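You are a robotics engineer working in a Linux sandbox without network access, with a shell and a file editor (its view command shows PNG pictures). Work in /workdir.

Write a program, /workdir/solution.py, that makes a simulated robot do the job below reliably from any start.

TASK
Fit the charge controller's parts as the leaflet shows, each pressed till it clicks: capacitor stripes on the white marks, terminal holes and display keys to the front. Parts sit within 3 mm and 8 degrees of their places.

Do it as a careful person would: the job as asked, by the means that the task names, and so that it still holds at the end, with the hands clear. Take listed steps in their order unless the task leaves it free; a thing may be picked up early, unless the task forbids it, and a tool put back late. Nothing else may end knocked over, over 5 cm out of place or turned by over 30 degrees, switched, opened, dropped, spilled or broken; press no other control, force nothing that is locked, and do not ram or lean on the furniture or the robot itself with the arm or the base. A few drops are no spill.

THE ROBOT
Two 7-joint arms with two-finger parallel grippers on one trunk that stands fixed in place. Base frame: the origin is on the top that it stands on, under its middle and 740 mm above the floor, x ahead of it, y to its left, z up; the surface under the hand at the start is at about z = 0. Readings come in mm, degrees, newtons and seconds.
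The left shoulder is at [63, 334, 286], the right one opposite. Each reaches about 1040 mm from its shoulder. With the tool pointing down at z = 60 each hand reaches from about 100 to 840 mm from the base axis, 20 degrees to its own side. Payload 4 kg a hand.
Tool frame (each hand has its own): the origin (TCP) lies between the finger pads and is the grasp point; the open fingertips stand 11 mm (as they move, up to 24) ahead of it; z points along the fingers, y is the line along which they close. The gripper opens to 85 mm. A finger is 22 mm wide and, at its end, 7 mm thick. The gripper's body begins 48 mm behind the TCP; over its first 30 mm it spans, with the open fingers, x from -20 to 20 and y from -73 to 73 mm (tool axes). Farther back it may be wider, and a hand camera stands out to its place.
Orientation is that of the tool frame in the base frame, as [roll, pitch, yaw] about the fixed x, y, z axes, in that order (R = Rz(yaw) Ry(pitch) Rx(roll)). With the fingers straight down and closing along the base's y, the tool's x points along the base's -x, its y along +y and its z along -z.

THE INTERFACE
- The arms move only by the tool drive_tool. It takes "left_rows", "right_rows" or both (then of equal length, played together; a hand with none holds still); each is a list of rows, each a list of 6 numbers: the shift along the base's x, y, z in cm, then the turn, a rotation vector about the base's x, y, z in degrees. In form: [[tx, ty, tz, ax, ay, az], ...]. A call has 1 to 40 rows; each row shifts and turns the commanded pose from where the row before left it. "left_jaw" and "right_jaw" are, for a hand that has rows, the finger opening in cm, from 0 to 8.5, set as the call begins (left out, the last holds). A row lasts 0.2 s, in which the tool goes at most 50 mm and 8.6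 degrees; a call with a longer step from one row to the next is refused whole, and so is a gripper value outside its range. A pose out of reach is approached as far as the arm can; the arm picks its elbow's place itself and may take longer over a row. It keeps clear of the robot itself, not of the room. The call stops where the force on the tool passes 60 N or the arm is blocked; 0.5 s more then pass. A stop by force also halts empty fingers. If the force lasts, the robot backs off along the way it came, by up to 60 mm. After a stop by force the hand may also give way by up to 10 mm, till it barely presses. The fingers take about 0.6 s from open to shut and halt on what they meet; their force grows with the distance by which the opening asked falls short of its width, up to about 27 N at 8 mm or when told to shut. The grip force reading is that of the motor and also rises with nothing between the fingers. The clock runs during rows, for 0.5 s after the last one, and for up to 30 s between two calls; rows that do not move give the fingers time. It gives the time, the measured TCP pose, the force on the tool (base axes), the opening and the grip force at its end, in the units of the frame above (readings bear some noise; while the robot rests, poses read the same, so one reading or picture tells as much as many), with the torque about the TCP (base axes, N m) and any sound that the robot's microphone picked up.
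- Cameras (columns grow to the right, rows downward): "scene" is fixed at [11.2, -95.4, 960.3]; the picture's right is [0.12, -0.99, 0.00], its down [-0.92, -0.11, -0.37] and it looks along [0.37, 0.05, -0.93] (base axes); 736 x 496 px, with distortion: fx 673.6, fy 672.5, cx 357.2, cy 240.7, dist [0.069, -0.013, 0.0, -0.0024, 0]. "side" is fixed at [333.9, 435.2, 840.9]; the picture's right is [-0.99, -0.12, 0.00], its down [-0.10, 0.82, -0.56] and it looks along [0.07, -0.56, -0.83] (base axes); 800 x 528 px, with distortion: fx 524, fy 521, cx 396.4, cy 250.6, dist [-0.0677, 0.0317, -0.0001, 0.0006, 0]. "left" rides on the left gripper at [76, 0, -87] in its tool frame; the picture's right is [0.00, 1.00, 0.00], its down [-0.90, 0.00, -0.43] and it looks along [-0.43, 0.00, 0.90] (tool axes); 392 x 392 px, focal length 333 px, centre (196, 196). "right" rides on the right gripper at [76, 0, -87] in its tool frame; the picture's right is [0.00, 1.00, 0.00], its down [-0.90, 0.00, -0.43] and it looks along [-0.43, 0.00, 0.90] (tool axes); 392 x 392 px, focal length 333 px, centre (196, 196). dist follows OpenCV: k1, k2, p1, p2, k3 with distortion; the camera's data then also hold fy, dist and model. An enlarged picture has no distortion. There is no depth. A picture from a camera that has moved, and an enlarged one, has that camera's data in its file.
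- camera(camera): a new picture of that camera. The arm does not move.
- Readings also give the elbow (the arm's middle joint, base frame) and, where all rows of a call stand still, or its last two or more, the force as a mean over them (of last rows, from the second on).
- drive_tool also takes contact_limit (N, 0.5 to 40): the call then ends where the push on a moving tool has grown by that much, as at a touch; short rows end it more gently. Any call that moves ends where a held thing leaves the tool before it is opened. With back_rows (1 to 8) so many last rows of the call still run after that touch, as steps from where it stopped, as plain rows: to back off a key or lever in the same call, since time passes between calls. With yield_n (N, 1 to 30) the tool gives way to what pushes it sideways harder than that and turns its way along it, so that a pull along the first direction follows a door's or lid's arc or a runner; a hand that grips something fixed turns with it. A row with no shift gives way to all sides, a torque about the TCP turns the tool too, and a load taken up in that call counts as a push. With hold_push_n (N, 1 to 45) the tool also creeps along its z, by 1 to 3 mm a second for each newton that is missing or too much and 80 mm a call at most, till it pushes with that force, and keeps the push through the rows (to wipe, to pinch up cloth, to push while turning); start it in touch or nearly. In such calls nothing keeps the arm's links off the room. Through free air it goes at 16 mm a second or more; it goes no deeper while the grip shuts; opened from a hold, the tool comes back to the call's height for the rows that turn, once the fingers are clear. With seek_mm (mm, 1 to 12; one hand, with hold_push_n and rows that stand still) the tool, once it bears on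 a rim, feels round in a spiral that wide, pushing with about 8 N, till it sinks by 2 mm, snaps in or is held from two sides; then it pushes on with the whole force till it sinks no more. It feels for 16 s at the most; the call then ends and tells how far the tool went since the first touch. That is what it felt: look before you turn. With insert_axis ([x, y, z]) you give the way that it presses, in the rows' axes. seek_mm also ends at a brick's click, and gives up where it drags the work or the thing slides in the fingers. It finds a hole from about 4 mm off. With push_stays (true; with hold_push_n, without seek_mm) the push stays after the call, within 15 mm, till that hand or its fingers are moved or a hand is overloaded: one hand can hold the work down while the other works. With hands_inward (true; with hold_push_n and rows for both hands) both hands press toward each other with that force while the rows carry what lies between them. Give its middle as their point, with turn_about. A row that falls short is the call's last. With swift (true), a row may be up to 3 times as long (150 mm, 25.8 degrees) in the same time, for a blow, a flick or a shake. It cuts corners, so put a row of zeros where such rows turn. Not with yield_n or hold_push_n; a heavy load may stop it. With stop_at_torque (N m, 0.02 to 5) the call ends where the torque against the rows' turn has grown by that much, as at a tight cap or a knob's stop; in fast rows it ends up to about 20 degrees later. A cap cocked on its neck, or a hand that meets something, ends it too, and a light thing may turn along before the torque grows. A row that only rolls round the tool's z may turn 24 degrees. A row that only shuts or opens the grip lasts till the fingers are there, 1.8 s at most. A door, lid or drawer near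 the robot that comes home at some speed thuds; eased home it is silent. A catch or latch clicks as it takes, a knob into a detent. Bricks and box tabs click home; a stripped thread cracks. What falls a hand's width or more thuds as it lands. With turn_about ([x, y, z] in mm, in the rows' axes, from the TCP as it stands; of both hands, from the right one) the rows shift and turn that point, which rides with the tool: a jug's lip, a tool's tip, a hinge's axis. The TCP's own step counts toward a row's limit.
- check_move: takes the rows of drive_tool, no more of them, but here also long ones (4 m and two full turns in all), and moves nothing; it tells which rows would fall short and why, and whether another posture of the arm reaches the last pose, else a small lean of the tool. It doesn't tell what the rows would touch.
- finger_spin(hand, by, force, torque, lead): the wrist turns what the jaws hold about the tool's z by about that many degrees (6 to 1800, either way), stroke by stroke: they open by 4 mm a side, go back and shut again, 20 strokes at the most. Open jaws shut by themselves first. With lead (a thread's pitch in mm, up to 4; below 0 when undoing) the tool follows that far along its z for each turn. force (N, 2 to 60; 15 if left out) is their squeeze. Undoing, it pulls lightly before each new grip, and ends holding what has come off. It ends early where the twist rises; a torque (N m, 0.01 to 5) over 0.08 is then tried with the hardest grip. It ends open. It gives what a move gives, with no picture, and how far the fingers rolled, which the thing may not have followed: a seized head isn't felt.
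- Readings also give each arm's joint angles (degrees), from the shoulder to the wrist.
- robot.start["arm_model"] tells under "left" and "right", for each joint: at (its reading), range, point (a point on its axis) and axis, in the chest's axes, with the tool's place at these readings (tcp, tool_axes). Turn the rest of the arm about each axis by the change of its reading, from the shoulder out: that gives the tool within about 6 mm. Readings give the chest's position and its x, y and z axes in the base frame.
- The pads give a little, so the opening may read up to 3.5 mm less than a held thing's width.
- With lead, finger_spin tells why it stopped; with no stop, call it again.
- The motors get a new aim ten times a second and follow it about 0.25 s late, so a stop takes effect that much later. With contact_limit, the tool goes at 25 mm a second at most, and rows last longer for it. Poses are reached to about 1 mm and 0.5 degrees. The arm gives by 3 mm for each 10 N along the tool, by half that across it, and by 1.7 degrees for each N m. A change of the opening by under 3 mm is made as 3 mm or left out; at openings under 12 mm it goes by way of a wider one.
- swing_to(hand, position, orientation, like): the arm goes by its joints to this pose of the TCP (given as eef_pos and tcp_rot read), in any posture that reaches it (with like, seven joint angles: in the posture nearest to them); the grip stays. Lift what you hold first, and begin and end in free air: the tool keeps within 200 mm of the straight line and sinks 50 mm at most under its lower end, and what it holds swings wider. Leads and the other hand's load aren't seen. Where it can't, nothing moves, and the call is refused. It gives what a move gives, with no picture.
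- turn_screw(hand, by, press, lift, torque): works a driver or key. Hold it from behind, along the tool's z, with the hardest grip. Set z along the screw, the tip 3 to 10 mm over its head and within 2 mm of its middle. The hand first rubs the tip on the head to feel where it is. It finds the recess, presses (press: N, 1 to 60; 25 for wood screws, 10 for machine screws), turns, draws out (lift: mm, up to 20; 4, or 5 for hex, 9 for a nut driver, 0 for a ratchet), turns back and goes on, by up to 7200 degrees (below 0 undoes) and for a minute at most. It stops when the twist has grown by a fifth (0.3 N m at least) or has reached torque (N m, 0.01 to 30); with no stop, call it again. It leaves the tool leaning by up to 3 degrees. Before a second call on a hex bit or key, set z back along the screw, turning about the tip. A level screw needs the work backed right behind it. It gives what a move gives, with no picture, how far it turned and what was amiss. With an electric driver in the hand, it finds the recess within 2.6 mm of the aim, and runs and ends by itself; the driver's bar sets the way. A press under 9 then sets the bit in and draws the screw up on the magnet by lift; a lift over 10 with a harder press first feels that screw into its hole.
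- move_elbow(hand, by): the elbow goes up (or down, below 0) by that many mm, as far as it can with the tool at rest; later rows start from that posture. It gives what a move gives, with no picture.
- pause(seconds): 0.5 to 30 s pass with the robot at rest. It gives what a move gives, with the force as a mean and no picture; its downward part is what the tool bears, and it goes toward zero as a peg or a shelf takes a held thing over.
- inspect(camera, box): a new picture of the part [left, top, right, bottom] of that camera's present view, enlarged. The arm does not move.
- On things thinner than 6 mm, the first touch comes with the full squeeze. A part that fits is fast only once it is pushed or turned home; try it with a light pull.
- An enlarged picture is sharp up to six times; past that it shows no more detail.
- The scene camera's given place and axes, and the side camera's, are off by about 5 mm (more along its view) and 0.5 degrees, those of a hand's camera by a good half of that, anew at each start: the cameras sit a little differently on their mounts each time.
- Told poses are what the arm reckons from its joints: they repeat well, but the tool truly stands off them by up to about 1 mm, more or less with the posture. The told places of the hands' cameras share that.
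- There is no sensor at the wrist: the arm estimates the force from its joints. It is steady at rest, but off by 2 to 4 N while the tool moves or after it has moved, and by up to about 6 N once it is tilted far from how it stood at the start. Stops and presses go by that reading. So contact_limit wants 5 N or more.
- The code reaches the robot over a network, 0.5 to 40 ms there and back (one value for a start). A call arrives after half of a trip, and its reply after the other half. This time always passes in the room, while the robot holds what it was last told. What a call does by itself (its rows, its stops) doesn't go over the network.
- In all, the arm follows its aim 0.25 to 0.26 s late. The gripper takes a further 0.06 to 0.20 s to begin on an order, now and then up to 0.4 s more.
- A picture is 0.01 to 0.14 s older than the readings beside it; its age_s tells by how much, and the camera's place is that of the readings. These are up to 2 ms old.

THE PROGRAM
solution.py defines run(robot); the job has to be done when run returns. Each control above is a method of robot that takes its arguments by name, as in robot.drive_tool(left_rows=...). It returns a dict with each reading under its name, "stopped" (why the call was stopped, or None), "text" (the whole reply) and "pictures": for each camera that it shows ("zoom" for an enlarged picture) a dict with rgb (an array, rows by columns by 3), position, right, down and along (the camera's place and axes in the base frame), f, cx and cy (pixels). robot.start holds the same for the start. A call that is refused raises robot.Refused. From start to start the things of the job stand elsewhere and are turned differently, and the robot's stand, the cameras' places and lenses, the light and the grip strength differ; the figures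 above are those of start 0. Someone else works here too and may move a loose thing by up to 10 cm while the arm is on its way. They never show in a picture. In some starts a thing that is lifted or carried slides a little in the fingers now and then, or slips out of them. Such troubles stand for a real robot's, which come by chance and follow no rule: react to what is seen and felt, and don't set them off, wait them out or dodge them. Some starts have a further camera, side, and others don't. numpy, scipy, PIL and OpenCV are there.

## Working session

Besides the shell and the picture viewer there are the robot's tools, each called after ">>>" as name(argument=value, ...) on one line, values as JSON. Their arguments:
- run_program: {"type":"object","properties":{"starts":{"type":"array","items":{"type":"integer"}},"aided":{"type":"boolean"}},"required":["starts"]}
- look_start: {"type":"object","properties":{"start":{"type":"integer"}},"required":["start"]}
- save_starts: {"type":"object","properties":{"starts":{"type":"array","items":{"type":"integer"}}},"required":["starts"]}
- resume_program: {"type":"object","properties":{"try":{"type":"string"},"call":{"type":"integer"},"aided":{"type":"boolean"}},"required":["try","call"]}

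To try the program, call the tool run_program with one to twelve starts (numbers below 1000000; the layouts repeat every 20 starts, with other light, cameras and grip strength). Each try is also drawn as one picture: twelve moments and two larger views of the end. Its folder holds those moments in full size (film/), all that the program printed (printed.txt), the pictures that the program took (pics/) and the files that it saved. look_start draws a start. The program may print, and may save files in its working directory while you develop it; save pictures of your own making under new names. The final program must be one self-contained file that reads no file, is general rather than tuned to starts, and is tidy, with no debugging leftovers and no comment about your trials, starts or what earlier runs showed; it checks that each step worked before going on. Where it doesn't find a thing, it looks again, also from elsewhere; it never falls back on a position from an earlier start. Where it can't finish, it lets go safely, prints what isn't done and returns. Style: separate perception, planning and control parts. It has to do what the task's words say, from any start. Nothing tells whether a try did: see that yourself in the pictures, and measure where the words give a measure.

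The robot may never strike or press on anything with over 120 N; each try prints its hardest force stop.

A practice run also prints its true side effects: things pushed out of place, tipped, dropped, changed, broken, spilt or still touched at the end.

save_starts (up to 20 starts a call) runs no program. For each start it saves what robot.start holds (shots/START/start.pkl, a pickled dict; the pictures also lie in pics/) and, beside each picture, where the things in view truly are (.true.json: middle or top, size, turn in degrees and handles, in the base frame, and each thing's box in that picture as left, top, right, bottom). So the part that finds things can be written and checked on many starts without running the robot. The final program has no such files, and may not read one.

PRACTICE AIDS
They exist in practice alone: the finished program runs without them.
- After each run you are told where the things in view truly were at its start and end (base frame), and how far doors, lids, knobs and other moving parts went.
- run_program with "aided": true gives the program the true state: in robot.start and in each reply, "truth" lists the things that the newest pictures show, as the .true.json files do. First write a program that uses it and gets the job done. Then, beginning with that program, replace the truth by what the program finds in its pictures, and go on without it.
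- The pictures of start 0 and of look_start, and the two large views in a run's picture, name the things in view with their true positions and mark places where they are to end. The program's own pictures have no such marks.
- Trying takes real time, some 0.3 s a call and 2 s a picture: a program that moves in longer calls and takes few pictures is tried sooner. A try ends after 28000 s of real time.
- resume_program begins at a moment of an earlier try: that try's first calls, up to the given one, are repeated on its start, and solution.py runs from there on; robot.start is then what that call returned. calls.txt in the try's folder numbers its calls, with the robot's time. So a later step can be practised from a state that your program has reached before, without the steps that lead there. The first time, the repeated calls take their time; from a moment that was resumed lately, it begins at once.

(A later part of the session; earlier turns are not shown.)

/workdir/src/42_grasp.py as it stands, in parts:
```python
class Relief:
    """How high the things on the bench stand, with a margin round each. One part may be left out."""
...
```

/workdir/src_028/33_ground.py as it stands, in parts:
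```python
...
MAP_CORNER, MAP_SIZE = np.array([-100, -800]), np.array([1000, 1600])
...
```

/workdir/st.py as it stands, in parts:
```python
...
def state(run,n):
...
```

>>> run_program(starts=[121,127,143,144,145,146,148,149,152,159], aided=true)

```text
start 121: the program ran to its end; ended at 5461 s after 1769 calls; force stops 1, the hardest at 60 N; side effects: none; picture: runs/032_start121/film.png
truly, at the start (base frame, mm): red fuse middle [247.0, -294.0, 15.0], turned -116.0 degrees; yellow fuse middle [180.0, 197.0, 15.0], turned -88.0 degrees; buzzer middle [269.0, -250.0, 15.0], turned -116.0 degrees; display module middle [274.0, -364.0, 14.0], turned -116.0 degrees; green terminal block middle [182.0, 147.0, 15.0], turned 92.0 degrees; grey terminal block middle [235.0, 198.0, 15.0], turned -88.0 degrees; blue terminal block middle [179.0, 247.0, 15.0], turned -88.0 degrees; menu knob middle [225.0, -339.0, 20.0], turned -116.0 degrees; relay middle [234.0, 248.0, 21.0], turned -88.0 degrees; relay middle [237.0, 148.0, 21.0], turned 92.0 degrees; ring choke middle [318.0, -274.0, 24.0], turned -116.0 degrees; heat sink middle [345.0, -343.0, 25.0], turned -116.0 degrees; heat sink middle [323.0, -388.0, 25.0], turned -116.0 degrees; capacitor middle [289.0, 250.0, 25.0], turned -88.0 degrees; capacitor middle [290.0, 200.0, 25.0], turned 92.0 degrees; capacitor middle [368.0, -299.0, 25.0], turned -116.0 degrees
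truly, at the end (base frame, mm): red fuse middle [295.0, -65.0, 43.0], turned -90.0 degrees; yellow fuse middle [295.0, -93.0, 43.0], turned 90.0 degrees; buzzer middle [295.0, -118.0, 33.0], turned -85.0 degrees; display module middle [337.0, -123.0, 40.0], turned -89.0 degrees; green terminal block middle [295.0, 21.0, 43.0], turned -90.0 degrees; grey terminal block middle [295.0, -6.0, 43.0], turned -90.0 degrees; blue terminal block middle [295.0, -33.0, 43.0], turned -90.0 degrees; menu knob middle [295.0, -142.0, 48.0], turned -90.0 degrees; relay middle [337.0, 13.0, 39.0], turned -90.0 degrees; relay middle [337.0, -29.0, 39.0], turned -90.0 degrees; ring choke middle [337.0, -71.0, 42.0], turned -89.0 degrees; heat sink middle [377.0, -85.0, 43.0], turned -89.0 degrees; heat sink middle [377.0, -127.0, 43.0], turned -89.0 degrees; capacitor middle [377.0, 19.0, 43.0], turned -90.0 degrees; capacitor middle [377.0, -12.0, 43.0], turned -90.0 degrees; capacitor middle [377.0, -43.0, 43.0], turned -90.0 degrees
yellow fuse: it slipped out of the fingers
inject buzzer [ 283. -177.  125.]
buzzer: it slipped out of the fingers
buzzer: it slipped out of the fingers
inject heat sink [ 322. -389.   98.]
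heat sink: it slipped out of the fingers
heat sink: the arm was stopped on its way
heat sink: it slipped out of the fingers
inject capacitor [289. 250.  84.]
capacitor: it slipped out of the fingers
All parts are fitted.
clicked 16 rim 14 calls 1768 refused 1

start 127: the program ran to its end; ended at 1868 s after 798 calls; force stops 0; side effects: none; picture: runs/032_start127/film.png
truly, at the start (base frame, mm): red fuse middle [282.0, -303.0, 15.0], turned -124.0 degrees; yellow fuse middle [332.0, 160.0, 15.0], turned -51.0 degrees; buzzer middle [309.0, -261.0, 15.0], turned -124.0 degrees; display module middle [300.0, -375.0, 14.0], turned -124.0 degrees; green terminal block middle [363.0, 121.0, 15.0], turned 129.0 degrees; grey terminal block middle [375.0, 194.0, 15.0], turned -51.0 degrees; blue terminal block middle [301.0, 199.0, 15.0], turned -51.0 degrees; menu knob middle [254.0, -345.0, 20.0], turned -124.0 degrees; relay middle [344.0, 233.0, 21.0], turned -51.0 degrees; relay middle [406.0, 155.0, 21.0], turned 129.0 degrees; ring choke middle [355.0, -292.0, 24.0], turned -124.0 degrees; heat sink middle [373.0, -364.0, 25.0], turned -124.0 degrees; heat sink middle [345.0, -406.0, 25.0], turned -124.0 degrees; capacitor middle [387.0, 267.0, 25.0], turned -51.0 degrees; capacitor middle [418.0, 228.0, 25.0], turned 129.0 degrees; capacitor middle [401.0, -322.0, 25.0], turned -124.0 degrees
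truly, at the end (base frame, mm): red fuse middle [295.0, -65.0, 43.0], turned -90.0 degrees; yellow fuse middle [295.0, -94.0, 43.0], turned -90.0 degrees; buzzer middle [295.0, -118.0, 33.0], turned -90.0 degrees; display module middle [337.0, -123.0, 40.0], turned -90.0 degrees; green terminal block middle [295.0, 21.0, 43.0], turned -90.0 degrees; grey terminal block middle [295.0, -6.0, 43.0], turned -90.0 degrees; blue terminal block middle [295.0, -33.0, 43.0], turned -90.0 degrees; menu knob middle [295.0, -142.0, 48.0], turned -90.0 degrees; relay middle [337.0, 13.0, 39.0], turned -90.0 degrees; relay middle [337.0, -29.0, 39.0], turned -90.0 degrees; ring choke middle [337.0, -71.0, 42.0], turned -90.0 degrees; heat sink middle [377.0, -85.0, 43.0], turned -90.0 degrees; heat sink middle [377.0, -127.0, 43.0], turned -90.0 degrees; capacitor middle [377.0, 19.0, 43.0], turned -90.0 degrees; capacitor middle [377.0, -12.0, 43.0], turned -90.0 degrees; capacitor middle [377.0, -43.0, 43.0], turned -90.0 degrees
inject green terminal block [298.  23. 125.]
green terminal block: it slipped out of the fingers
green terminal block: it is not between the fingers
green terminal block: it slipped out of the fingers
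inject grey terminal block [353. 139. 125.]
grey terminal block: it slipped out of the fingers
grey terminal block: it slipped out of the fingers
inject blue terminal block [296. -32. 125.]
blue terminal block: it slipped out of the fingers
inject heat sink [378. -87. 124.]
heat sink: it slipped out of the fingers
All parts are fitted.
clicked 16 rim 7 calls 798 refused 0

start 143: the program ran to its end; ended at 1579 s after 731 calls; force stops 0; side effects: none; picture: runs/032_start143/film.png
truly, at the start (base frame, mm): red fuse middle [373.0, -288.0, 15.0], turned -88.0 degrees; yellow fuse middle [289.0, 224.0, 15.0], turned -99.0 degrees; buzzer middle [371.0, -239.0, 15.0], turned -88.0 degrees; display module middle [430.0, -336.0, 14.0], turned -88.0 degrees; green terminal block middle [282.0, 174.0, 15.0], turned 81.0 degrees; grey terminal block middle [343.0, 216.0, 15.0], turned -99.0 degrees; blue terminal block middle [297.0, 273.0, 15.0], turned -99.0 degrees; menu knob middle [375.0, -338.0, 20.0], turned -88.0 degrees; relay middle [351.0, 265.0, 21.0], turned -99.0 degrees; relay middle [336.0, 166.0, 21.0], turned 81.0 degrees; ring choke middle [426.0, -237.0, 24.0], turned -88.0 degrees; heat sink middle [483.0, -284.0, 25.0], turned -88.0 degrees; heat sink middle [485.0, -334.0, 25.0], turned -88.0 degrees; capacitor middle [405.0, 257.0, 25.0], turned -99.0 degrees; capacitor middle [398.0, 207.0, 25.0], turned 81.0 degrees; capacitor middle [481.0, -234.0, 25.0], turned -88.0 degrees
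truly, at the end (base frame, mm): red fuse middle [295.0, -65.0, 43.0], turned -90.0 degrees; yellow fuse middle [295.0, -94.0, 43.0], turned -90.0 degrees; buzzer middle [295.0, -118.0, 33.0], turned -90.0 degrees; display module middle [337.0, -123.0, 40.0], turned -90.0 degrees; green terminal block middle [295.0, 21.0, 43.0], turned -90.0 degrees; grey terminal block middle [295.0, -6.0, 43.0], turned -90.0 degrees; blue terminal block middle [295.0, -33.0, 43.0], turned -90.0 degrees; menu knob middle [295.0, -142.0, 48.0], turned -87.0 degrees; relay middle [337.0, 13.0, 39.0], turned -90.0 degrees; relay middle [337.0, -29.0, 39.0], turned -90.0 degrees; ring choke middle [337.0, -71.0, 42.0], turned 90.0 degrees; heat sink middle [377.0, -85.0, 43.0], turned -90.0 degrees; heat sink middle [377.0, -127.0, 43.0], turned -90.0 degrees; capacitor middle [377.0, 19.0, 43.0], turned -90.0 degrees; capacitor middle [377.0, -12.0, 43.0], turned -86.0 degrees; capacitor middle [377.0, -43.0, 43.0], turned -90.0 degrees
red fuse: it slipped out of the fingers
inject yellow fuse [290. 224.  43.]
yellow fuse: it slipped out of the fingers
menu knob: it is not between the fingers
inject ring choke [ 387. -163.  125.]
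ring choke: it slipped out of the fingers
inject capacitor [406. 257.  55.]
capacitor: it slipped out of the fingers
inject capacitor [385.  74. 125.]
capacitor: it slipped out of the fingers
All parts are fitted.
clicked 16 rim 8 calls 730 refused 1

start 144: the program ran to its end; ended at 4937 s after 1399 calls; force stops 1, the hardest at 60 N; side effects: none; picture: runs/032_start144/film.png
truly, at the start (base frame, mm): red fuse middle [278.0, -289.0, 15.0], turned -121.0 degrees; yellow fuse middle [336.0, 197.0, 15.0], turned -75.0 degrees; buzzer middle [303.0, -246.0, 15.0], turned -121.0 degrees; display module middle [299.0, -360.0, 14.0], turned -121.0 degrees; green terminal block middle [349.0, 149.0, 15.0], turned 105.0 degrees; grey terminal block middle [389.0, 211.0, 15.0], turned -75.0 degrees; blue terminal block middle [323.0, 245.0, 15.0], turned -75.0 degrees; menu knob middle [252.0, -332.0, 20.0], turned -121.0 degrees; relay middle [377.0, 259.0, 21.0], turned -75.0 degrees; relay middle [402.0, 163.0, 21.0], turned 105.0 degrees; ring choke middle [351.0, -274.0, 24.0], turned -121.0 degrees; heat sink middle [372.0, -345.0, 25.0], turned -121.0 degrees; heat sink middle [347.0, -388.0, 25.0], turned -121.0 degrees; capacitor middle [430.0, 273.0, 25.0], turned -75.0 degrees; capacitor middle [442.0, 225.0, 25.0], turned 105.0 degrees; capacitor middle [398.0, -302.0, 25.0], turned -121.0 degrees
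truly, at the end (base frame, mm): red fuse middle [295.0, -65.0, 43.0], turned -90.0 degrees; yellow fuse middle [295.0, -94.0, 43.0], turned 90.0 degrees; buzzer middle [295.0, -118.0, 33.0], turned -90.0 degrees; display module middle [337.0, -123.0, 40.0], turned -90.0 degrees; green terminal block middle [295.0, 21.0, 43.0], turned -90.0 degrees; grey terminal block middle [310.0, -15.0, 10.0], turned 160.0 degrees; blue terminal block middle [323.0, 245.0, 15.0], turned -75.0 degrees; menu knob middle [251.0, -332.0, 20.0], turned -121.0 degrees; relay middle [377.0, 259.0, 21.0], turned -75.0 degrees; relay middle [402.0, 163.0, 21.0], turned 105.0 degrees; ring choke middle [350.0, -275.0, 24.0], turned -121.0 degrees; heat sink middle [371.0, -346.0, 25.0], turned -121.0 degrees; heat sink middle [345.0, -389.0, 25.0], turned -121.0 degrees; capacitor middle [430.0, 273.0, 25.0], turned -75.0 degrees; capacitor middle [442.0, 225.0, 25.0], turned 105.0 degrees; capacitor middle [397.0, -303.0, 25.0], turned -121.0 degrees
inject yellow fuse [336. 195.  41.]
yellow fuse: it slipped out of the fingers
inject display module [ 298. -360.  104.]
display module: it slipped out of the fingers
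inject grey terminal block [295.  -3. 125.]
grey terminal block: it slipped out of the fingers
grey terminal block: the fingers did not get hold of it
grey terminal block: the fingers did not get hold of it
grey terminal block: the arm was stopped on its way
grey terminal block: there is no way to take it up
grey terminal block: there is no way to take it up
grey terminal block: there is no way to take it up
grey terminal block: there is no way to take it up
grey terminal block: there is no way to take it up
grey terminal block: there is no way to take it up
grey terminal block: there is no way to take it up
grey terminal block: there is no way to take it up
grey terminal block: there is no way to take it up
grey terminal block: there is no way to take it up
grey terminal block: there is no way to take it up
grey terminal block: there is no way to take it up
grey terminal block: there is no way to take it up
grey terminal block: there is no way to take it up
grey terminal block: there is no way to take it up
grey terminal block: there is no way to take it up
grey terminal block: there is no way to take it up
grey terminal block: there is no way to take it up
grey terminal block: there is no way to take it up
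Stopped: it could not be fitted.
Not fitted: grey terminal block, blue terminal block, menu knob, relay, relay, ring choke, heat sink, heat sink, capacitor, capacitor, capacitor.
clicked 5 rim 6 calls 1399 refused 0

start 145: the program ran to its end; ended at 3050 s after 1288 calls; force stops 0; side effects: none; picture: runs/032_start145/film.png
truly, at the start (base frame, mm): red fuse middle [241.0, -295.0, 15.0], turned -89.0 degrees; yellow fuse middle [261.0, 199.0, 15.0], turned -91.0 degrees; buzzer middle [240.0, -245.0, 15.0], turned -89.0 degrees; display module middle [296.0, -344.0, 14.0], turned -89.0 degrees; green terminal block middle [260.0, 149.0, 15.0], turned 89.0 degrees; grey terminal block middle [316.0, 198.0, 15.0], turned -91.0 degrees; blue terminal block middle [262.0, 249.0, 15.0], turned -91.0 degrees; menu knob middle [241.0, -345.0, 20.0], turned -89.0 degrees; relay middle [317.0, 248.0, 21.0], turned -91.0 degrees; relay middle [315.0, 148.0, 21.0], turned 89.0 degrees; ring choke middle [295.0, -244.0, 24.0], turned -89.0 degrees; heat sink middle [350.0, -293.0, 25.0], turned -89.0 degrees; heat sink middle [351.0, -343.0, 25.0], turned -89.0 degrees; capacitor middle [372.0, 246.0, 25.0], turned -91.0 degrees; capacitor middle [371.0, 196.0, 25.0], turned 89.0 degrees; capacitor middle [350.0, -243.0, 25.0], turned -89.0 degrees
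truly, at the end (base frame, mm): red fuse middle [295.0, -66.0, 43.0], turned -90.0 degrees; yellow fuse middle [295.0, -94.0, 43.0], turned -90.0 degrees; buzzer middle [295.0, -118.0, 33.0], turned -90.0 degrees; display module middle [337.0, -123.0, 40.0], turned -90.0 degrees; green terminal block middle [295.0, 20.0, 43.0], turned -90.0 degrees; grey terminal block middle [295.0, -6.0, 43.0], turned -90.0 degrees; blue terminal block middle [295.0, -34.0, 43.0], turned -92.0 degrees; menu knob middle [295.0, -143.0, 48.0], turned -90.0 degrees; relay middle [337.0, 12.0, 39.0], turned -90.0 degrees; relay middle [337.0, -30.0, 39.0], turned -90.0 degrees; ring choke middle [337.0, -71.0, 42.0], turned -90.0 degrees; heat sink middle [377.0, -85.0, 43.0], turned 90.0 degrees; heat sink middle [377.0, -127.0, 43.0], turned 89.0 degrees; capacitor middle [377.0, 18.0, 43.0], turned -90.0 degrees; capacitor middle [377.0, -13.0, 43.0], turned -90.0 degrees; capacitor middle [377.0, -43.0, 43.0], turned -90.0 degrees
inject yellow fuse [294. -96. 124.]
yellow fuse: it slipped out of the fingers
inject yellow fuse [186.   6.  85.]
yellow fuse: it slipped out of the fingers
yellow fuse: it slipped out of the fingers
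inject display module [ 335. -128.  125.]
display module: it slipped out of the fingers
inject green terminal block [288.  43. 125.]
green terminal block: it slipped out of the fingers
inject green terminal block [199. 189.  25.]
green terminal block: it slipped out of the fingers
inject blue terminal block [294. -38. 125.]
blue terminal block: it slipped out of the fingers
inject relay [315. 148.  49.]
relay: it slipped out of the fingers
inject heat sink [ 371. -129.  125.]
heat sink: it slipped out of the fingers
heat sink: it does not go in
inject heat sink [ 351. -344.   86.]
heat sink: it slipped out of the fingers
All parts are fitted.
clicked 16 rim 23 calls 1287 refused 1

start 146: the program ran to its end; ended at 1940 s after 883 calls; force stops 0; side effects: none; picture: runs/032_start146/film.png
truly, at the start (base frame, mm): red fuse middle [268.0, -286.0, 15.0], turned -86.0 degrees; yellow fuse middle [338.0, 191.0, 15.0], turned -99.0 degrees; buzzer middle [265.0, -236.0, 15.0], turned -86.0 degrees; display module middle [326.0, -333.0, 14.0], turned -86.0 degrees; green terminal block middle [330.0, 141.0, 15.0], turned 81.0 degrees; grey terminal block middle [393.0, 182.0, 15.0], turned -99.0 degrees; blue terminal block middle [346.0, 240.0, 15.0], turned -99.0 degrees; menu knob middle [271.0, -336.0, 20.0], turned -86.0 degrees; relay middle [400.0, 232.0, 21.0], turned -99.0 degrees; relay middle [385.0, 133.0, 21.0], turned 81.0 degrees; ring choke middle [320.0, -233.0, 24.0], turned -86.0 degrees; heat sink middle [378.0, -279.0, 25.0], turned -86.0 degrees; heat sink middle [381.0, -329.0, 25.0], turned -86.0 degrees; capacitor middle [455.0, 223.0, 25.0], turned -99.0 degrees; capacitor middle [447.0, 174.0, 25.0], turned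 81.0 degrees; capacitor middle [374.0, -229.0, 25.0], turned -86.0 degrees
truly, at the end (base frame, mm): red fuse middle [295.0, -66.0, 43.0], turned -90.0 degrees; yellow fuse middle [295.0, -94.0, 43.0], turned 90.0 degrees; buzzer middle [295.0, -118.0, 33.0], turned -90.0 degrees; display module middle [337.0, -123.0, 40.0], turned -90.0 degrees; green terminal block middle [295.0, 21.0, 43.0], turned -90.0 degrees; grey terminal block middle [295.0, -6.0, 43.0], turned -90.0 degrees; blue terminal block middle [295.0, -33.0, 43.0], turned -90.0 degrees; menu knob middle [295.0, -142.0, 48.0], turned -90.0 degrees; relay middle [337.0, 13.0, 39.0], turned -90.0 degrees; relay middle [337.0, -29.0, 39.0], turned -90.0 degrees; ring choke middle [337.0, -71.0, 42.0], turned -90.0 degrees; heat sink middle [377.0, -85.0, 43.0], turned -90.0 degrees; heat sink middle [377.0, -127.0, 43.0], turned -90.0 degrees; capacitor middle [377.0, 19.0, 43.0], turned -90.0 degrees; capacitor middle [377.0, -12.0, 43.0], turned -90.0 degrees; capacitor middle [377.0, -43.0, 43.0], turned -90.0 degrees
yellow fuse: it slipped out of the fingers
yellow fuse: it slipped out of the fingers
inject grey terminal block [295.  -5. 125.]
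grey terminal block: it slipped out of the fingers
grey terminal block: it is not between the fingers
inject blue terminal block [329. 149. 125.]
blue terminal block: it slipped out of the fingers
inject relay [401. 233.  43.]
relay: it slipped out of the fingers
inject relay [362.  58. 125.]
relay: it slipped out of the fingers
inject heat sink [ 377. -152.  125.]
heat sink: it slipped out of the fingers
heat sink: it slipped out of the fingers
All parts are fitted.
clicked 16 rim 13 calls 882 refused 1

start 148: the program ran to its end; ended at 1424 s after 672 calls; force stops 0; side effects: none; picture: runs/032_start148/film.png
truly, at the start (base frame, mm): red fuse middle [260.0, -310.0, 15.0], turned -104.0 degrees; yellow fuse middle [312.0, 169.0, 15.0], turned -84.0 degrees; buzzer middle [272.0, -262.0, 15.0], turned -104.0 degrees; display module middle [301.0, -372.0, 14.0], turned -104.0 degrees; green terminal block middle [317.0, 119.0, 15.0], turned 96.0 degrees; grey terminal block middle [367.0, 174.0, 15.0], turned -84.0 degrees; blue terminal block middle [308.0, 219.0, 15.0], turned -84.0 degrees; menu knob middle [248.0, -359.0, 20.0], turned -104.0 degrees; relay middle [362.0, 224.0, 21.0], turned -84.0 degrees; relay middle [372.0, 125.0, 21.0], turned 96.0 degrees; ring choke middle [325.0, -275.0, 24.0], turned -104.0 degrees; heat sink middle [367.0, -336.0, 25.0], turned -104.0 degrees; heat sink middle [355.0, -385.0, 25.0], turned -104.0 degrees; capacitor middle [417.0, 230.0, 25.0], turned -84.0 degrees; capacitor middle [422.0, 180.0, 25.0], turned 96.0 degrees; capacitor middle [378.0, -288.0, 25.0], turned -104.0 degrees
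truly, at the end (base frame, mm): red fuse middle [295.0, -65.0, 43.0], turned -90.0 degrees; yellow fuse middle [295.0, -94.0, 43.0], turned -90.0 degrees; buzzer middle [295.0, -118.0, 33.0], turned -91.0 degrees; display module middle [337.0, -123.0, 40.0], turned -90.0 degrees; green terminal block middle [295.0, 20.0, 43.0], turned -90.0 degrees; grey terminal block middle [295.0, -7.0, 43.0], turned -90.0 degrees; blue terminal block middle [295.0, -33.0, 43.0], turned -90.0 degrees; menu knob middle [295.0, -143.0, 48.0], turned 115.0 degrees; relay middle [337.0, 12.0, 39.0], turned -90.0 degrees; relay middle [337.0, -30.0, 39.0], turned -90.0 degrees; ring choke middle [337.0, -72.0, 42.0], turned -90.0 degrees; heat sink middle [377.0, -86.0, 43.0], turned -90.0 degrees; heat sink middle [377.0, -128.0, 43.0], turned -90.0 degrees; capacitor middle [377.0, 18.0, 43.0], turned -89.0 degrees; capacitor middle [377.0, -13.0, 43.0], turned -91.0 degrees; capacitor middle [377.0, -43.0, 43.0], turned -91.0 degrees
inject red fuse [294. -58. 125.]
red fuse: it slipped out of the fingers
inject display module [ 327. -185.  125.]
display module: it slipped out of the fingers
menu knob: the fingers did not get hold of it
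inject relay [361. 224.  73.]
relay: it slipped out of the fingers
inject capacitor [375. -13. 124.]
capacitor: it slipped out of the fingers
All parts are fitted.
clicked 16 rim 13 calls 672 refused 0

start 149: the program ran to its end; ended at 1663 s after 759 calls; force stops 0; side effects: none; picture: runs/032_start149/film.png
truly, at the start (base frame, mm): red fuse middle [276.0, -321.0, 15.0], turned -75.0 degrees; yellow fuse middle [328.0, 203.0, 15.0], turned -85.0 degrees; buzzer middle [263.0, -273.0, 15.0], turned -75.0 degrees; display module middle [341.0, -356.0, 14.0], turned -75.0 degrees; green terminal block middle [332.0, 153.0, 15.0], turned 95.0 degrees; grey terminal block middle [383.0, 208.0, 15.0], turned -85.0 degrees; blue terminal block middle [324.0, 253.0, 15.0], turned -85.0 degrees; menu knob middle [288.0, -370.0, 20.0], turned -75.0 degrees; relay middle [378.0, 258.0, 21.0], turned -85.0 degrees; relay middle [387.0, 158.0, 21.0], turned 95.0 degrees; ring choke middle [316.0, -259.0, 24.0], turned -75.0 degrees; heat sink middle [382.0, -294.0, 25.0], turned -75.0 degrees; heat sink middle [395.0, -342.0, 25.0], turned -75.0 degrees; capacitor middle [433.0, 262.0, 25.0], turned -85.0 degrees; capacitor middle [438.0, 212.0, 25.0], turned 95.0 degrees; capacitor middle [370.0, -245.0, 25.0], turned -75.0 degrees
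truly, at the end (base frame, mm): red fuse middle [295.0, -65.0, 43.0], turned -90.0 degrees; yellow fuse middle [295.0, -94.0, 43.0], turned -90.0 degrees; buzzer middle [295.0, -118.0, 33.0], turned -90.0 degrees; display module middle [337.0, -123.0, 40.0], turned -90.0 degrees; green terminal block middle [295.0, 21.0, 43.0], turned -90.0 degrees; grey terminal block middle [295.0, -6.0, 43.0], turned -90.0 degrees; blue terminal block middle [295.0, -33.0, 43.0], turned -90.0 degrees; menu knob middle [295.0, -142.0, 48.0], turned -90.0 degrees; relay middle [337.0, 13.0, 39.0], turned -90.0 degrees; relay middle [337.0, -29.0, 39.0], turned -90.0 degrees; ring choke middle [337.0, -71.0, 42.0], turned -90.0 degrees; heat sink middle [377.0, -85.0, 43.0], turned -90.0 degrees; heat sink middle [377.0, -127.0, 43.0], turned 90.0 degrees; capacitor middle [377.0, 19.0, 43.0], turned -91.0 degrees; capacitor middle [377.0, -12.0, 43.0], turned -91.0 degrees; capacitor middle [377.0, -43.0, 43.0], turned -90.0 degrees
inject green terminal block [332. 153.  42.]
green terminal block: it slipped out of the fingers
inject relay [345.  68. 125.]
relay: it slipped out of the fingers
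inject relay [386. 158.  98.]
relay: it slipped out of the fingers
inject heat sink [ 382. -295.   49.]
heat sink: it slipped out of the fingers
inject heat sink [ 381. -294.  106.]
heat sink: it slipped out of the fingers
heat sink: it is not between the fingers
inject heat sink [ 373. -270.  125.]
heat sink: it slipped out of the fingers
inject capacitor [427. 239. 125.]
capacitor: it slipped out of the fingers
All parts are fitted.
clicked 16 rim 8 calls 759 refused 0

start 152: the program ran to its end; ended at 690 s after 392 calls; force stops 0; side effects: none; picture: runs/032_start152/film.png
truly, at the start (base frame, mm): red fuse middle [344.0, -292.0, 15.0], turned -120.0 degrees; yellow fuse middle [348.0, 190.0, 15.0], turned -75.0 degrees; buzzer middle [369.0, -249.0, 15.0], turned -120.0 degrees; display module middle [367.0, -363.0, 14.0], turned -120.0 degrees; green terminal block middle [361.0, 142.0, 15.0], turned 105.0 degrees; grey terminal block middle [401.0, 204.0, 15.0], turned -75.0 degrees; blue terminal block middle [334.0, 238.0, 15.0], turned -75.0 degrees; menu knob middle [319.0, -336.0, 20.0], turned -120.0 degrees; relay middle [387.0, 253.0, 21.0], turned -75.0 degrees; relay middle [414.0, 156.0, 21.0], turned 105.0 degrees; ring choke middle [416.0, -276.0, 24.0], turned -120.0 degrees; heat sink middle [439.0, -347.0, 25.0], turned -120.0 degrees; heat sink middle [414.0, -390.0, 25.0], turned -120.0 degrees; capacitor middle [440.0, 267.0, 25.0], turned -75.0 degrees; capacitor middle [454.0, 219.0, 25.0], turned 105.0 degrees; capacitor middle [464.0, -303.0, 25.0], turned -120.0 degrees
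truly, at the end (base frame, mm): red fuse middle [295.0, -65.0, 43.0], turned -90.0 degrees; yellow fuse middle [295.0, -94.0, 43.0], turned -90.0 degrees; buzzer middle [295.0, -118.0, 33.0], turned -90.0 degrees; display module middle [337.0, -123.0, 40.0], turned -90.0 degrees; green terminal block middle [295.0, 21.0, 43.0], turned -90.0 degrees; grey terminal block middle [295.0, -7.0, 43.0], turned -90.0 degrees; blue terminal block middle [295.0, -34.0, 43.0], turned -90.0 degrees; menu knob middle [295.0, -142.0, 48.0], turned -90.0 degrees; relay middle [337.0, 12.0, 39.0], turned -90.0 degrees; relay middle [337.0, -30.0, 39.0], turned -90.0 degrees; ring choke middle [337.0, -72.0, 42.0], turned -90.0 degrees; heat sink middle [377.0, -86.0, 43.0], turned -90.0 degrees; heat sink middle [377.0, -127.0, 43.0], turned -90.0 degrees; capacitor middle [377.0, 18.0, 43.0], turned -90.0 degrees; capacitor middle [377.0, -13.0, 43.0], turned -90.0 degrees; capacitor middle [377.0, -43.0, 43.0], turned -91.0 degrees
All parts are fitted.
clicked 16 rim 7 calls 392 refused 0

start 159: the program ran to its end; ended at 1653 s after 782 calls; force stops 0; side effects: none; picture: runs/032_start159/film.png
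truly, at the start (base frame, mm): red fuse middle [340.0, -290.0, 15.0], turned -116.0 degrees; yellow fuse middle [325.0, 174.0, 15.0], turned -70.0 degrees; buzzer middle [362.0, -245.0, 15.0], turned -116.0 degrees; display module middle [367.0, -359.0, 14.0], turned -116.0 degrees; green terminal block middle [341.0, 127.0, 15.0], turned 110.0 degrees; grey terminal block middle [376.0, 193.0, 15.0], turned -70.0 degrees; blue terminal block middle [308.0, 222.0, 15.0], turned -70.0 degrees; menu knob middle [317.0, -335.0, 20.0], turned -116.0 degrees; relay middle [360.0, 240.0, 21.0], turned -70.0 degrees; relay middle [393.0, 146.0, 21.0], turned 110.0 degrees; ring choke middle [411.0, -269.0, 24.0], turned -116.0 degrees; heat sink middle [438.0, -339.0, 25.0], turned -116.0 degrees; heat sink middle [416.0, -383.0, 25.0], turned -116.0 degrees; capacitor middle [411.0, 258.0, 25.0], turned -70.0 degrees; capacitor middle [428.0, 211.0, 25.0], turned 110.0 degrees; capacitor middle [460.0, -294.0, 25.0], turned -116.0 degrees
truly, at the end (base frame, mm): red fuse middle [295.0, -65.0, 43.0], turned -90.0 degrees; yellow fuse middle [295.0, -94.0, 43.0], turned -90.0 degrees; buzzer middle [295.0, -118.0, 33.0], turned 84.0 degrees; display module middle [337.0, -123.0, 40.0], turned -90.0 degrees; green terminal block middle [295.0, 21.0, 43.0], turned -90.0 degrees; grey terminal block middle [295.0, -6.0, 43.0], turned -90.0 degrees; blue terminal block middle [295.0, -33.0, 43.0], turned -90.0 degrees; menu knob middle [295.0, -142.0, 48.0], turned -90.0 degrees; relay middle [337.0, 13.0, 39.0], turned -90.0 degrees; relay middle [337.0, -29.0, 39.0], turned -90.0 degrees; ring choke middle [337.0, -71.0, 42.0], turned -90.0 degrees; heat sink middle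 [377.0, -85.0, 43.0], turned -90.0 degrees; heat sink middle [377.0, -127.0, 43.0], turned -90.0 degrees; capacitor middle [377.0, 19.0, 43.0], turned -92.0 degrees; capacitor middle [377.0, -12.0, 43.0], turned -90.0 degrees; capacitor middle [377.0, -43.0, 43.0], turned -90.0 degrees
inject buzzer [ 298. -127.  125.]
buzzer: it slipped out of the fingers
buzzer: the arm finds no way there
buzzer: it is not between the fingers
inject green terminal block [340. 127.  42.]
green terminal block: it slipped out of the fingers
inject heat sink [ 438. -340.   51.]
heat sink: it slipped out of the fingers
inject capacitor [404. 217. 125.]
capacitor: it slipped out of the fingers
All parts are fitted.
clicked 16 rim 19 calls 782 refused 0
```

```bash
cd /workdir && cp keep_028.py solution.py && for s in 121 144; do n=$(grep -n "TROUBLE the arm was stopped" runs/032_start$s/log.txt | head -1 | cut -d: -f1); sed -n "$((n-9)),$((n+1))p" runs/032_start$s/log.txt | sed 's/{.head pan.*//' | cut -c1-360; echo; done; awk '/^   #/{n=$1; next} {print n, $0}' runs/032_start144/log.txt | awk '/===== grey/{f=1} f' | grep -E "plan|TROUBLE|INJECT|loose" | cut -c1-100 | head -24
```

```text
   #1273 4017.7 l [593.3, 145.7, 342.0] [174.1, -54.6, -14.0] F[-1.6, -2.5, -2.3] op 85.1/0.1 E335.0 SWING to [593.6 146.1 341.8] like [  5.   9. -13. 118.  33.  -2. -33.] got [  0.   9. -19. 117.  33.  -0. -34.] E[121.0, 335.0, 701.9]  
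   #1274 4020.4 l [568.0, 146.8, 360.1] [-124.3, -58.3, -92.5] F[-2.0, -2.6, -4.1] op 85.1/0.0 E355.1 SWING to [567.7 147.  360.2] like [-16.  11. -23. 133.  38. -39.   8.] got [-15.  11. -23. 132.  38. -38.   7.] E[131.9, 355.1, 700.0]  
   #1275 4022.5 l [549.9, 146.9, 126.6] [179.9, -54.9, -44.7] F[-0.4, -0.1, -3.0] op 85.1/0.0 E413.1 SWING to [549.7 147.5 126.8] like [-16.  41. -23. 133.  38. -39.   8.] got [-16.  41. -23. 132.  40. -38.   7.] E[323.9, 413.1, 603.0]  
   #1276 inspect left aim-cam [-0.79  0.53 -0.23  0.05  0.05 -0.06] bias [ 0.32  0.82 -1.83]
   #1277 4025.0 l [550.0, 147.8, 342.1] [-179.9, -54.9, -44.9] F[0.1, -1.5, -3.4] op 85.1/0.0 E580.9   
   #1278 4027.7 l [595.8, 178.2, 342.0] [157.8, -21.1, 10.0] F[0.6, -0.4, -2.4] op 85.1/0.0 E469.1 SWING to [595.7 178.4 341.7] like [-33.  38. -65. 101.  42.  35. -52.] got [-37.  32. -73.  88.  30.  53. -43.] E[229.0, 469.1, 645.2]  
   #1279 4030.3 l [611.5, 151.0, 342.0] [158.5, 1.1, 48.2] F[-0.3, -0.2, -1.9] op 85.1/0.0 E359.0 SWING to [612.  151.1 341.7] like [-11.  29. -36.  79.  10.  56. -72.] got [ -7.  27. -32.  73.   5.  64. -69.] E[245.0, 359.0, 663.0]  
   #1280 4032.6 l [640.0, 108.4, 341.5] [160.2, 14.9, 85.7] F[0.7, -1.1, -0.9] op 85.1/0.1 E282.1 SWING to [640.1 108.8 341.6] like [  16.   27.   -0.   71.  -11.   60. -101.] got [  16.   27.    0.   70.  -11.   61. -101.] E[243.1, 282.1, 662.1]  
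   #1281 4034.0 l [637.1, 113.2, 204.4] [172.4, 11.7, 88.7] F[-1.9, -0.8, 1.9] op 85.7/0.3 E259.9 SWING to [622.4 120.6 126.7] like [  16.   47.   -0.   71.  -11.   60. -101.] got [  16.   39.    1.   71.  -12.   60. -100.] E[315.0, 259.9, 613.2] stopped (left hand): the force on the tool passed its limit at 60 N (the readings are from after the stop); th 
TROUBLE the arm was stopped on its way
   #1282 4042.0 l [228.7, 206.2, 245.0] [179.8, -19.9, -44.8] F[0.3, -0.6, -0.1] op 85.1/0.1 E424.9 SWING to [228.4 206.3 244.4] like [ 30. -25.   0. 140.  -7.  46.  20.] got [ 30. -25.   2. 140.  -7.  47.  20.] E[-93.1, 424.9, 665.9]  

loose [609.81  51.77   0.86] 41.80 12.38 0.25 0.99 0.12 0.73 0.07
sighting [495.02 -56.35   8.6 ]
   #821 2593.9 l [465.8, -55.2, 125.8] [179.5, -25.1, 0.1] F[1.6, 2.4, 0.0] op 85.2/0.1 E130.0 SWING to [465.8 -55.7 125.4] like [ 55.  37.  -0.  97.  35.  37. -82.] got [ 56.  36.   2.  99.  34.  35. -80.] E[204.1, 130.0, 626.9]  
   #822 inspect left aim-cam [-0.43  0.31 -0.3  -0.01  0.14 -0.03] bias [-1.12 -0.66 -0.38]
   #823 2596.5 l [455.0, 4.1, 191.4] [170.7, -9.0, 71.2] F[1.3, -0.3, 0.0] op 85.2/0.2 E134.0 SWING to [455.    3.7 190.8] like [  62.   39.   24.   96.   -4.   42. -112.] got [  63.   32.   26.   90.   -2.   56. -111.] E[166.0, 134.0, 642.8]  
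   #824 2599.1 l [464.1, -24.2, 125.2] [179.9, 9.9, 134.8] F[0.6, 0.7, 1.5] op 85.2/0.0 E73.8 SWING to [464.5 -24.3 125.4] like [  69.   43.   45.   94.  -41.   50. -143.] got [  68.   41.   45.   96.  -40.   49. -143.] E[170.0, 73.8, 602.0]  
   #825 inspect left aim-cam [-0.37 -0.02 -0.29 -0.02  0.01  0.02] bias [-0.99 -0.59 -0.4 ]
   #826 2604.8 l [464.9, -58.2, 140.8] [-177.4, -1.6, -3.1] F[1.3, -1.0, 0.5] op 85.2/0.0 E131.1 SWING to [464.5 -58.4 140.5] like [ 46.  43.  -0.  74.   4.  64. -45.] got [ 45.  43.   0.  75.   3.  63. -44.] E[263.9, 131.1, 594.9]  
   #827 2609.4 l [467.4, -64.1, 142.9] [-174.7, -3.8, -87.3] F[2.6, 5.9, 2.9] op 85.2/0.0 E154.9 SWING to [464.6 -87.3 125.5] like [52. 47. -0. 70. 11. 65. 79.] got [43. 39. -4. 82.  5. 52. 39.] E[258.0, 154.9, 613.1] stopped (left hand): the force on the tool passed its limit at 60 N (the readings are from after the stop); th 
TROUBLE the arm was stopped on its way
   #828 2612.3 l [384.7, 125.2, 182.0] [-176.6, -0.4, -88.8] F[1.6, -1.3, 0.8] op 85.2/0.1 E271.0 SWING to [384.6 125.3 181.7] like [ 35.  17.   0. 111.   2.  48.  53.] got [ 31.  17.  -3. 112.   3.  48.  53.] E[167.9, 271.0, 688.0]  

#197 plan board left 0.00 0.00 13.01 25.00 [293.85  -7.99  39.73]
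#208 INJECT grey terminal block [295.36  -3.48 125.03]
#211 TROUBLE it slipped out of the fingers
#231 loose [294.32  -8.08  42.3 ] 128.38 87.78 0.44 0.76 -0.00 0.57 0.70
#242 loose [257.1  -15.46  10.23] 91.56 -73.52 0.56 0.89 0.66 0.77 0.10
#242 plan None left 5.00 5.01 14.00 33.01 [211.91 135.51  10.01]
#250 TROUBLE the fingers did not get hold of it
#272 loose [263.62 -14.42   9.78] 91.24 -49.07 0.61 0.83 0.59 0.79 0.10
#272 plan None left 0.00 0.04 13.60 30.52 [245.4  134.76  10.01]
#280 TROUBLE the fingers did not get hold of it
#302 loose [279.6   52.55   9.8 ] 179.16 175.84 0.43 0.72 0.01 0.61 0.58
#311 loose [294.25  -8.28  46.45] 169.68 88.99 0.44 0.91 -0.00 0.51 0.68
#320 loose [295.16 -33.84  46.32] 170.01 -87.56 0.19 0.98 0.18 0.10 0.49
#334 loose [ 280.07 -167.56    8.75] 88.92 -178.87 0.42 0.77 0.07 0.66 0.70
#349 loose [489.62  53.3   10.03] 90.23 179.02 0.34 1.01 0.14 0.55 0.08
#362 loose [309.58 238.32  16.75] 156.13 -70.89 0.23 0.76 -0.05 0.59 0.71
#376 loose [392.47  52.84   7.16] 3.91 1.17 0.38 0.61 0.07 0.66 0.58
#388 loose [514.06  67.31  26.71] 107.48 52.67 0.10 1.00 -0.05 0.44 0.27
#398 loose [486.03 -37.99  16.26] 115.46 -88.70 0.40 1.00 0.12 0.75 0.07
#408 loose [516.5   52.86   7.62] 73.41 -175.86 0.26 1.00 -0.08 0.72 0.07
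#418 loose [488.42 -54.2   17.03] 83.73 179.95 0.32 1.00 0.16 0.67 0.07
#428 loose [ 366.77 -382.82   20.25] 78.39 -99.39 0.26 0.86 -0.06 0.82 0.85
#438 loose [ 295.09 -114.58   33.08] 6.39 -102.74 0.38 0.54 0.08 0.31 0.39
#451 loose [488.44  -4.4   13.59] 140.40 64.37 0.24 1.00 0.07 0.61 0.11
```

```bash
cd /workdir && export OMP_NUM_THREADS=1 OPENBLAS_NUM_THREADS=1 && cat src/33_ground.py; grep -n -E "^(MAP_|BENCH_EDGES)" src/*.py; cat > q6.py <<'EOF'
exec(open('st.py').read())
ims=[]
for run,n,pt in(('032_start144',825,(467,-64)),('032_start121',1276,(637,113))):
    b,K,m=state(run,n); r=Relief(b); im=cv2.applyColorMap(np.clip(r.cells*1.6,0,255).astype(np.uint8),cv2.COLORMAP_TURBO)
    cv2.circle(im,tuple(int(v) for v in np.array(pt)-MAP_CORNER),6,(255,255,255),2)
    im=cv2.resize(np.ascontiguousarray(im.transpose(1,0,2)[::-1,::-1]),None,fx=.6,fy=.6)
    s=cv2.imread(glob.glob(f'runs/{run}/film/*')[0]); s=cv2.resize(s,(int(s.shape[1]*im.shape[0]/s.shape[0]),im.shape[0])); ims.append(np.hstack([im,s]))
w=max(i.shape[1] for i in ims); cv2.imwrite('pics/a.png',np.vstack([np.pad(i,((0,0),(0,w-i.shape[1]),(0,0))) for i in ims]))
EOF
python q6.py; awk '/^   #/{n=$1; next} {print n, $0}' runs/032_start121/log.txt | awk '/===== heat/{f=1} f' | grep -E "plan|TROUBLE|INJECT|loose" | cut -c1-90 | awk 'NR<7 || $2!="loose" || $(NF-4)>0.55' | head -24
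```

```text
def disc(radius):
    return cv2.getStructuringElement(cv2.MORPH_ELLIPSE, (2 * int(radius) + 1,) * 2)


def is_table(colours):
    """Which colours have the hue of the table, in light or in shade."""
    red, green, blue = np.moveaxis(colours + 3, -1, 0)
    return (red < 0.3 * (green + blue)) & (np.abs(np.log(blue / green)) < 0.3) & (green > 15)


MAP_CORNER, MAP_SIZE = np.array([-100, -800]), np.array([1000, 1600])


class Ground:
    """Where the pictures have shown bare table. Anything else that isn't part of the job is in the way."""

    CELL, LOW, SLOPE = 5, 55.0, 2.0

    def __init__(self):
        x, y = np.meshgrid(*(np.arange(0, size, self.CELL) + self.CELL / 2 for size in MAP_SIZE))
        self.grid = np.stack([x + MAP_CORNER[0], y + MAP_CORNER[1], np.zeros_like(x)], axis=-1)
        self.bare = np.zeros(x.shape, bool)

    def record(self, view):
        pixels = view.project(self.grid)
        self.bare |= view.inside(pixels) & is_table(view.sample(pixels))

    def is_bare(self, places):
        x, y = np.moveaxis(np.clip(places[..., :2] - MAP_CORNER, 0, MAP_SIZE - 1) // self.CELL, -1, 0).astype(int)
        return self.bare[y, x]

    def heights(self, known):
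        """How high a strange thing may stand in each cell: narrow ones are taken as low, wide ones to lean back."""
        free = cv2.morphologyEx(self.bare.astype(np.uint8), cv2.MORPH_OPEN, disc(1))
        for shape, pose in known:
            corners = (carry(pose, shape.corners) - self.grid[0, 0])[:, :2] / self.CELL
            hull = cv2.convexHull(np.round(corners).astype(np.int32))
            cv2.fillConvexPoly(free, hull, 1)
            cv2.polylines(free, [hull], True, 1, 5)
        low, wide = (cv2.morphologyEx(1 - free, cv2.MORPH_OPEN, disc(radius)) for radius in (2, 8))
        ahead = self.grid[..., 0] - MAP_CORNER[0]
        depth = ahead - np.maximum.accumulate(ahead * (1 - wide), axis=1)
        return (low * self.LOW + depth * self.SLOPE).astype(np.float32)
src/20_models.py:16:BENCH_EDGES = np.array([735.0, 525.0])
src/33_ground.py:13:MAP_CORNER, MAP_SIZE = np.array([-100, -800]), np.array([1000, 1600])
#526 plan board right 0.00 0.03 18.00 30.00 [377.63 -85.63  29.6 ]
#546 plan board right 0.00 0.02 18.00 30.00 [ 377.71 -127.88   29.97]
#557 INJECT heat sink [ 322.12 -389.01   97.76]
#561 TROUBLE it slipped out of the fingers
#579 loose [ 323.14 -388.16   25.07] 0.33 -118.80 0.73 0.99 0.13 0.71 0.27
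#589 loose [ 323.12 -388.26   25.35] 0.35 -118.53 0.77 1.01 0.14 0.71 0.26
#886 loose [ 323.05 -388.35   25.23] 0.65 -118.82 0.73 1.02 0.12 0.71 0.27
#896 loose [ 323.17 -388.41   25.36] 0.52 -118.97 0.70 0.97 0.12 0.71 0.28
#1281 TROUBLE the arm was stopped on its way
#1296 loose [ 323.14 -388.24   25.66] 0.44 60.98 0.74 1.02 0.15 0.71 0.27
#1306 loose [ 323.04 -388.31   25.55] 0.39 61.78 0.76 1.00 0.15 0.71 0.27
#1598 loose [ 323.06 -388.22   25.49] 0.55 60.96 0.78 1.00 0.15 0.71 0.27
#1598 plan board right 0.00 0.01 18.00 30.00 [ 378.01 -128.25   30.02]
#1608 TROUBLE it slipped out of the fingers
#1627 loose [ 328.11 -381.45   25.56] 0.20 -111.89 0.73 1.00 0.17 0.71 0.28
#1627 plan board right 0.00 0.20 18.00 30.00 [ 378.02 -128.23   30.01]
#1647 plan board left 5.00 4.99 17.99 30.00 [376.18  18.25  29.86]
#1656 INJECT capacitor [288.72 249.71  83.98]
#1660 TROUBLE it slipped out of the fingers
#1681 loose [288.78 251.76  26.98] 0.52 -89.57 0.86 0.99 0.91 0.61 0.48
#1681 plan board left 5.00 5.00 17.99 30.00 [377.3   20.81  30.05]
#1700 plan board left 0.00 0.01 17.99 30.00 [377.71 -10.51  30.15]
#1723 plan board right 0.00 0.01 17.98 30.00 [377.61 -41.41  30.03]
```

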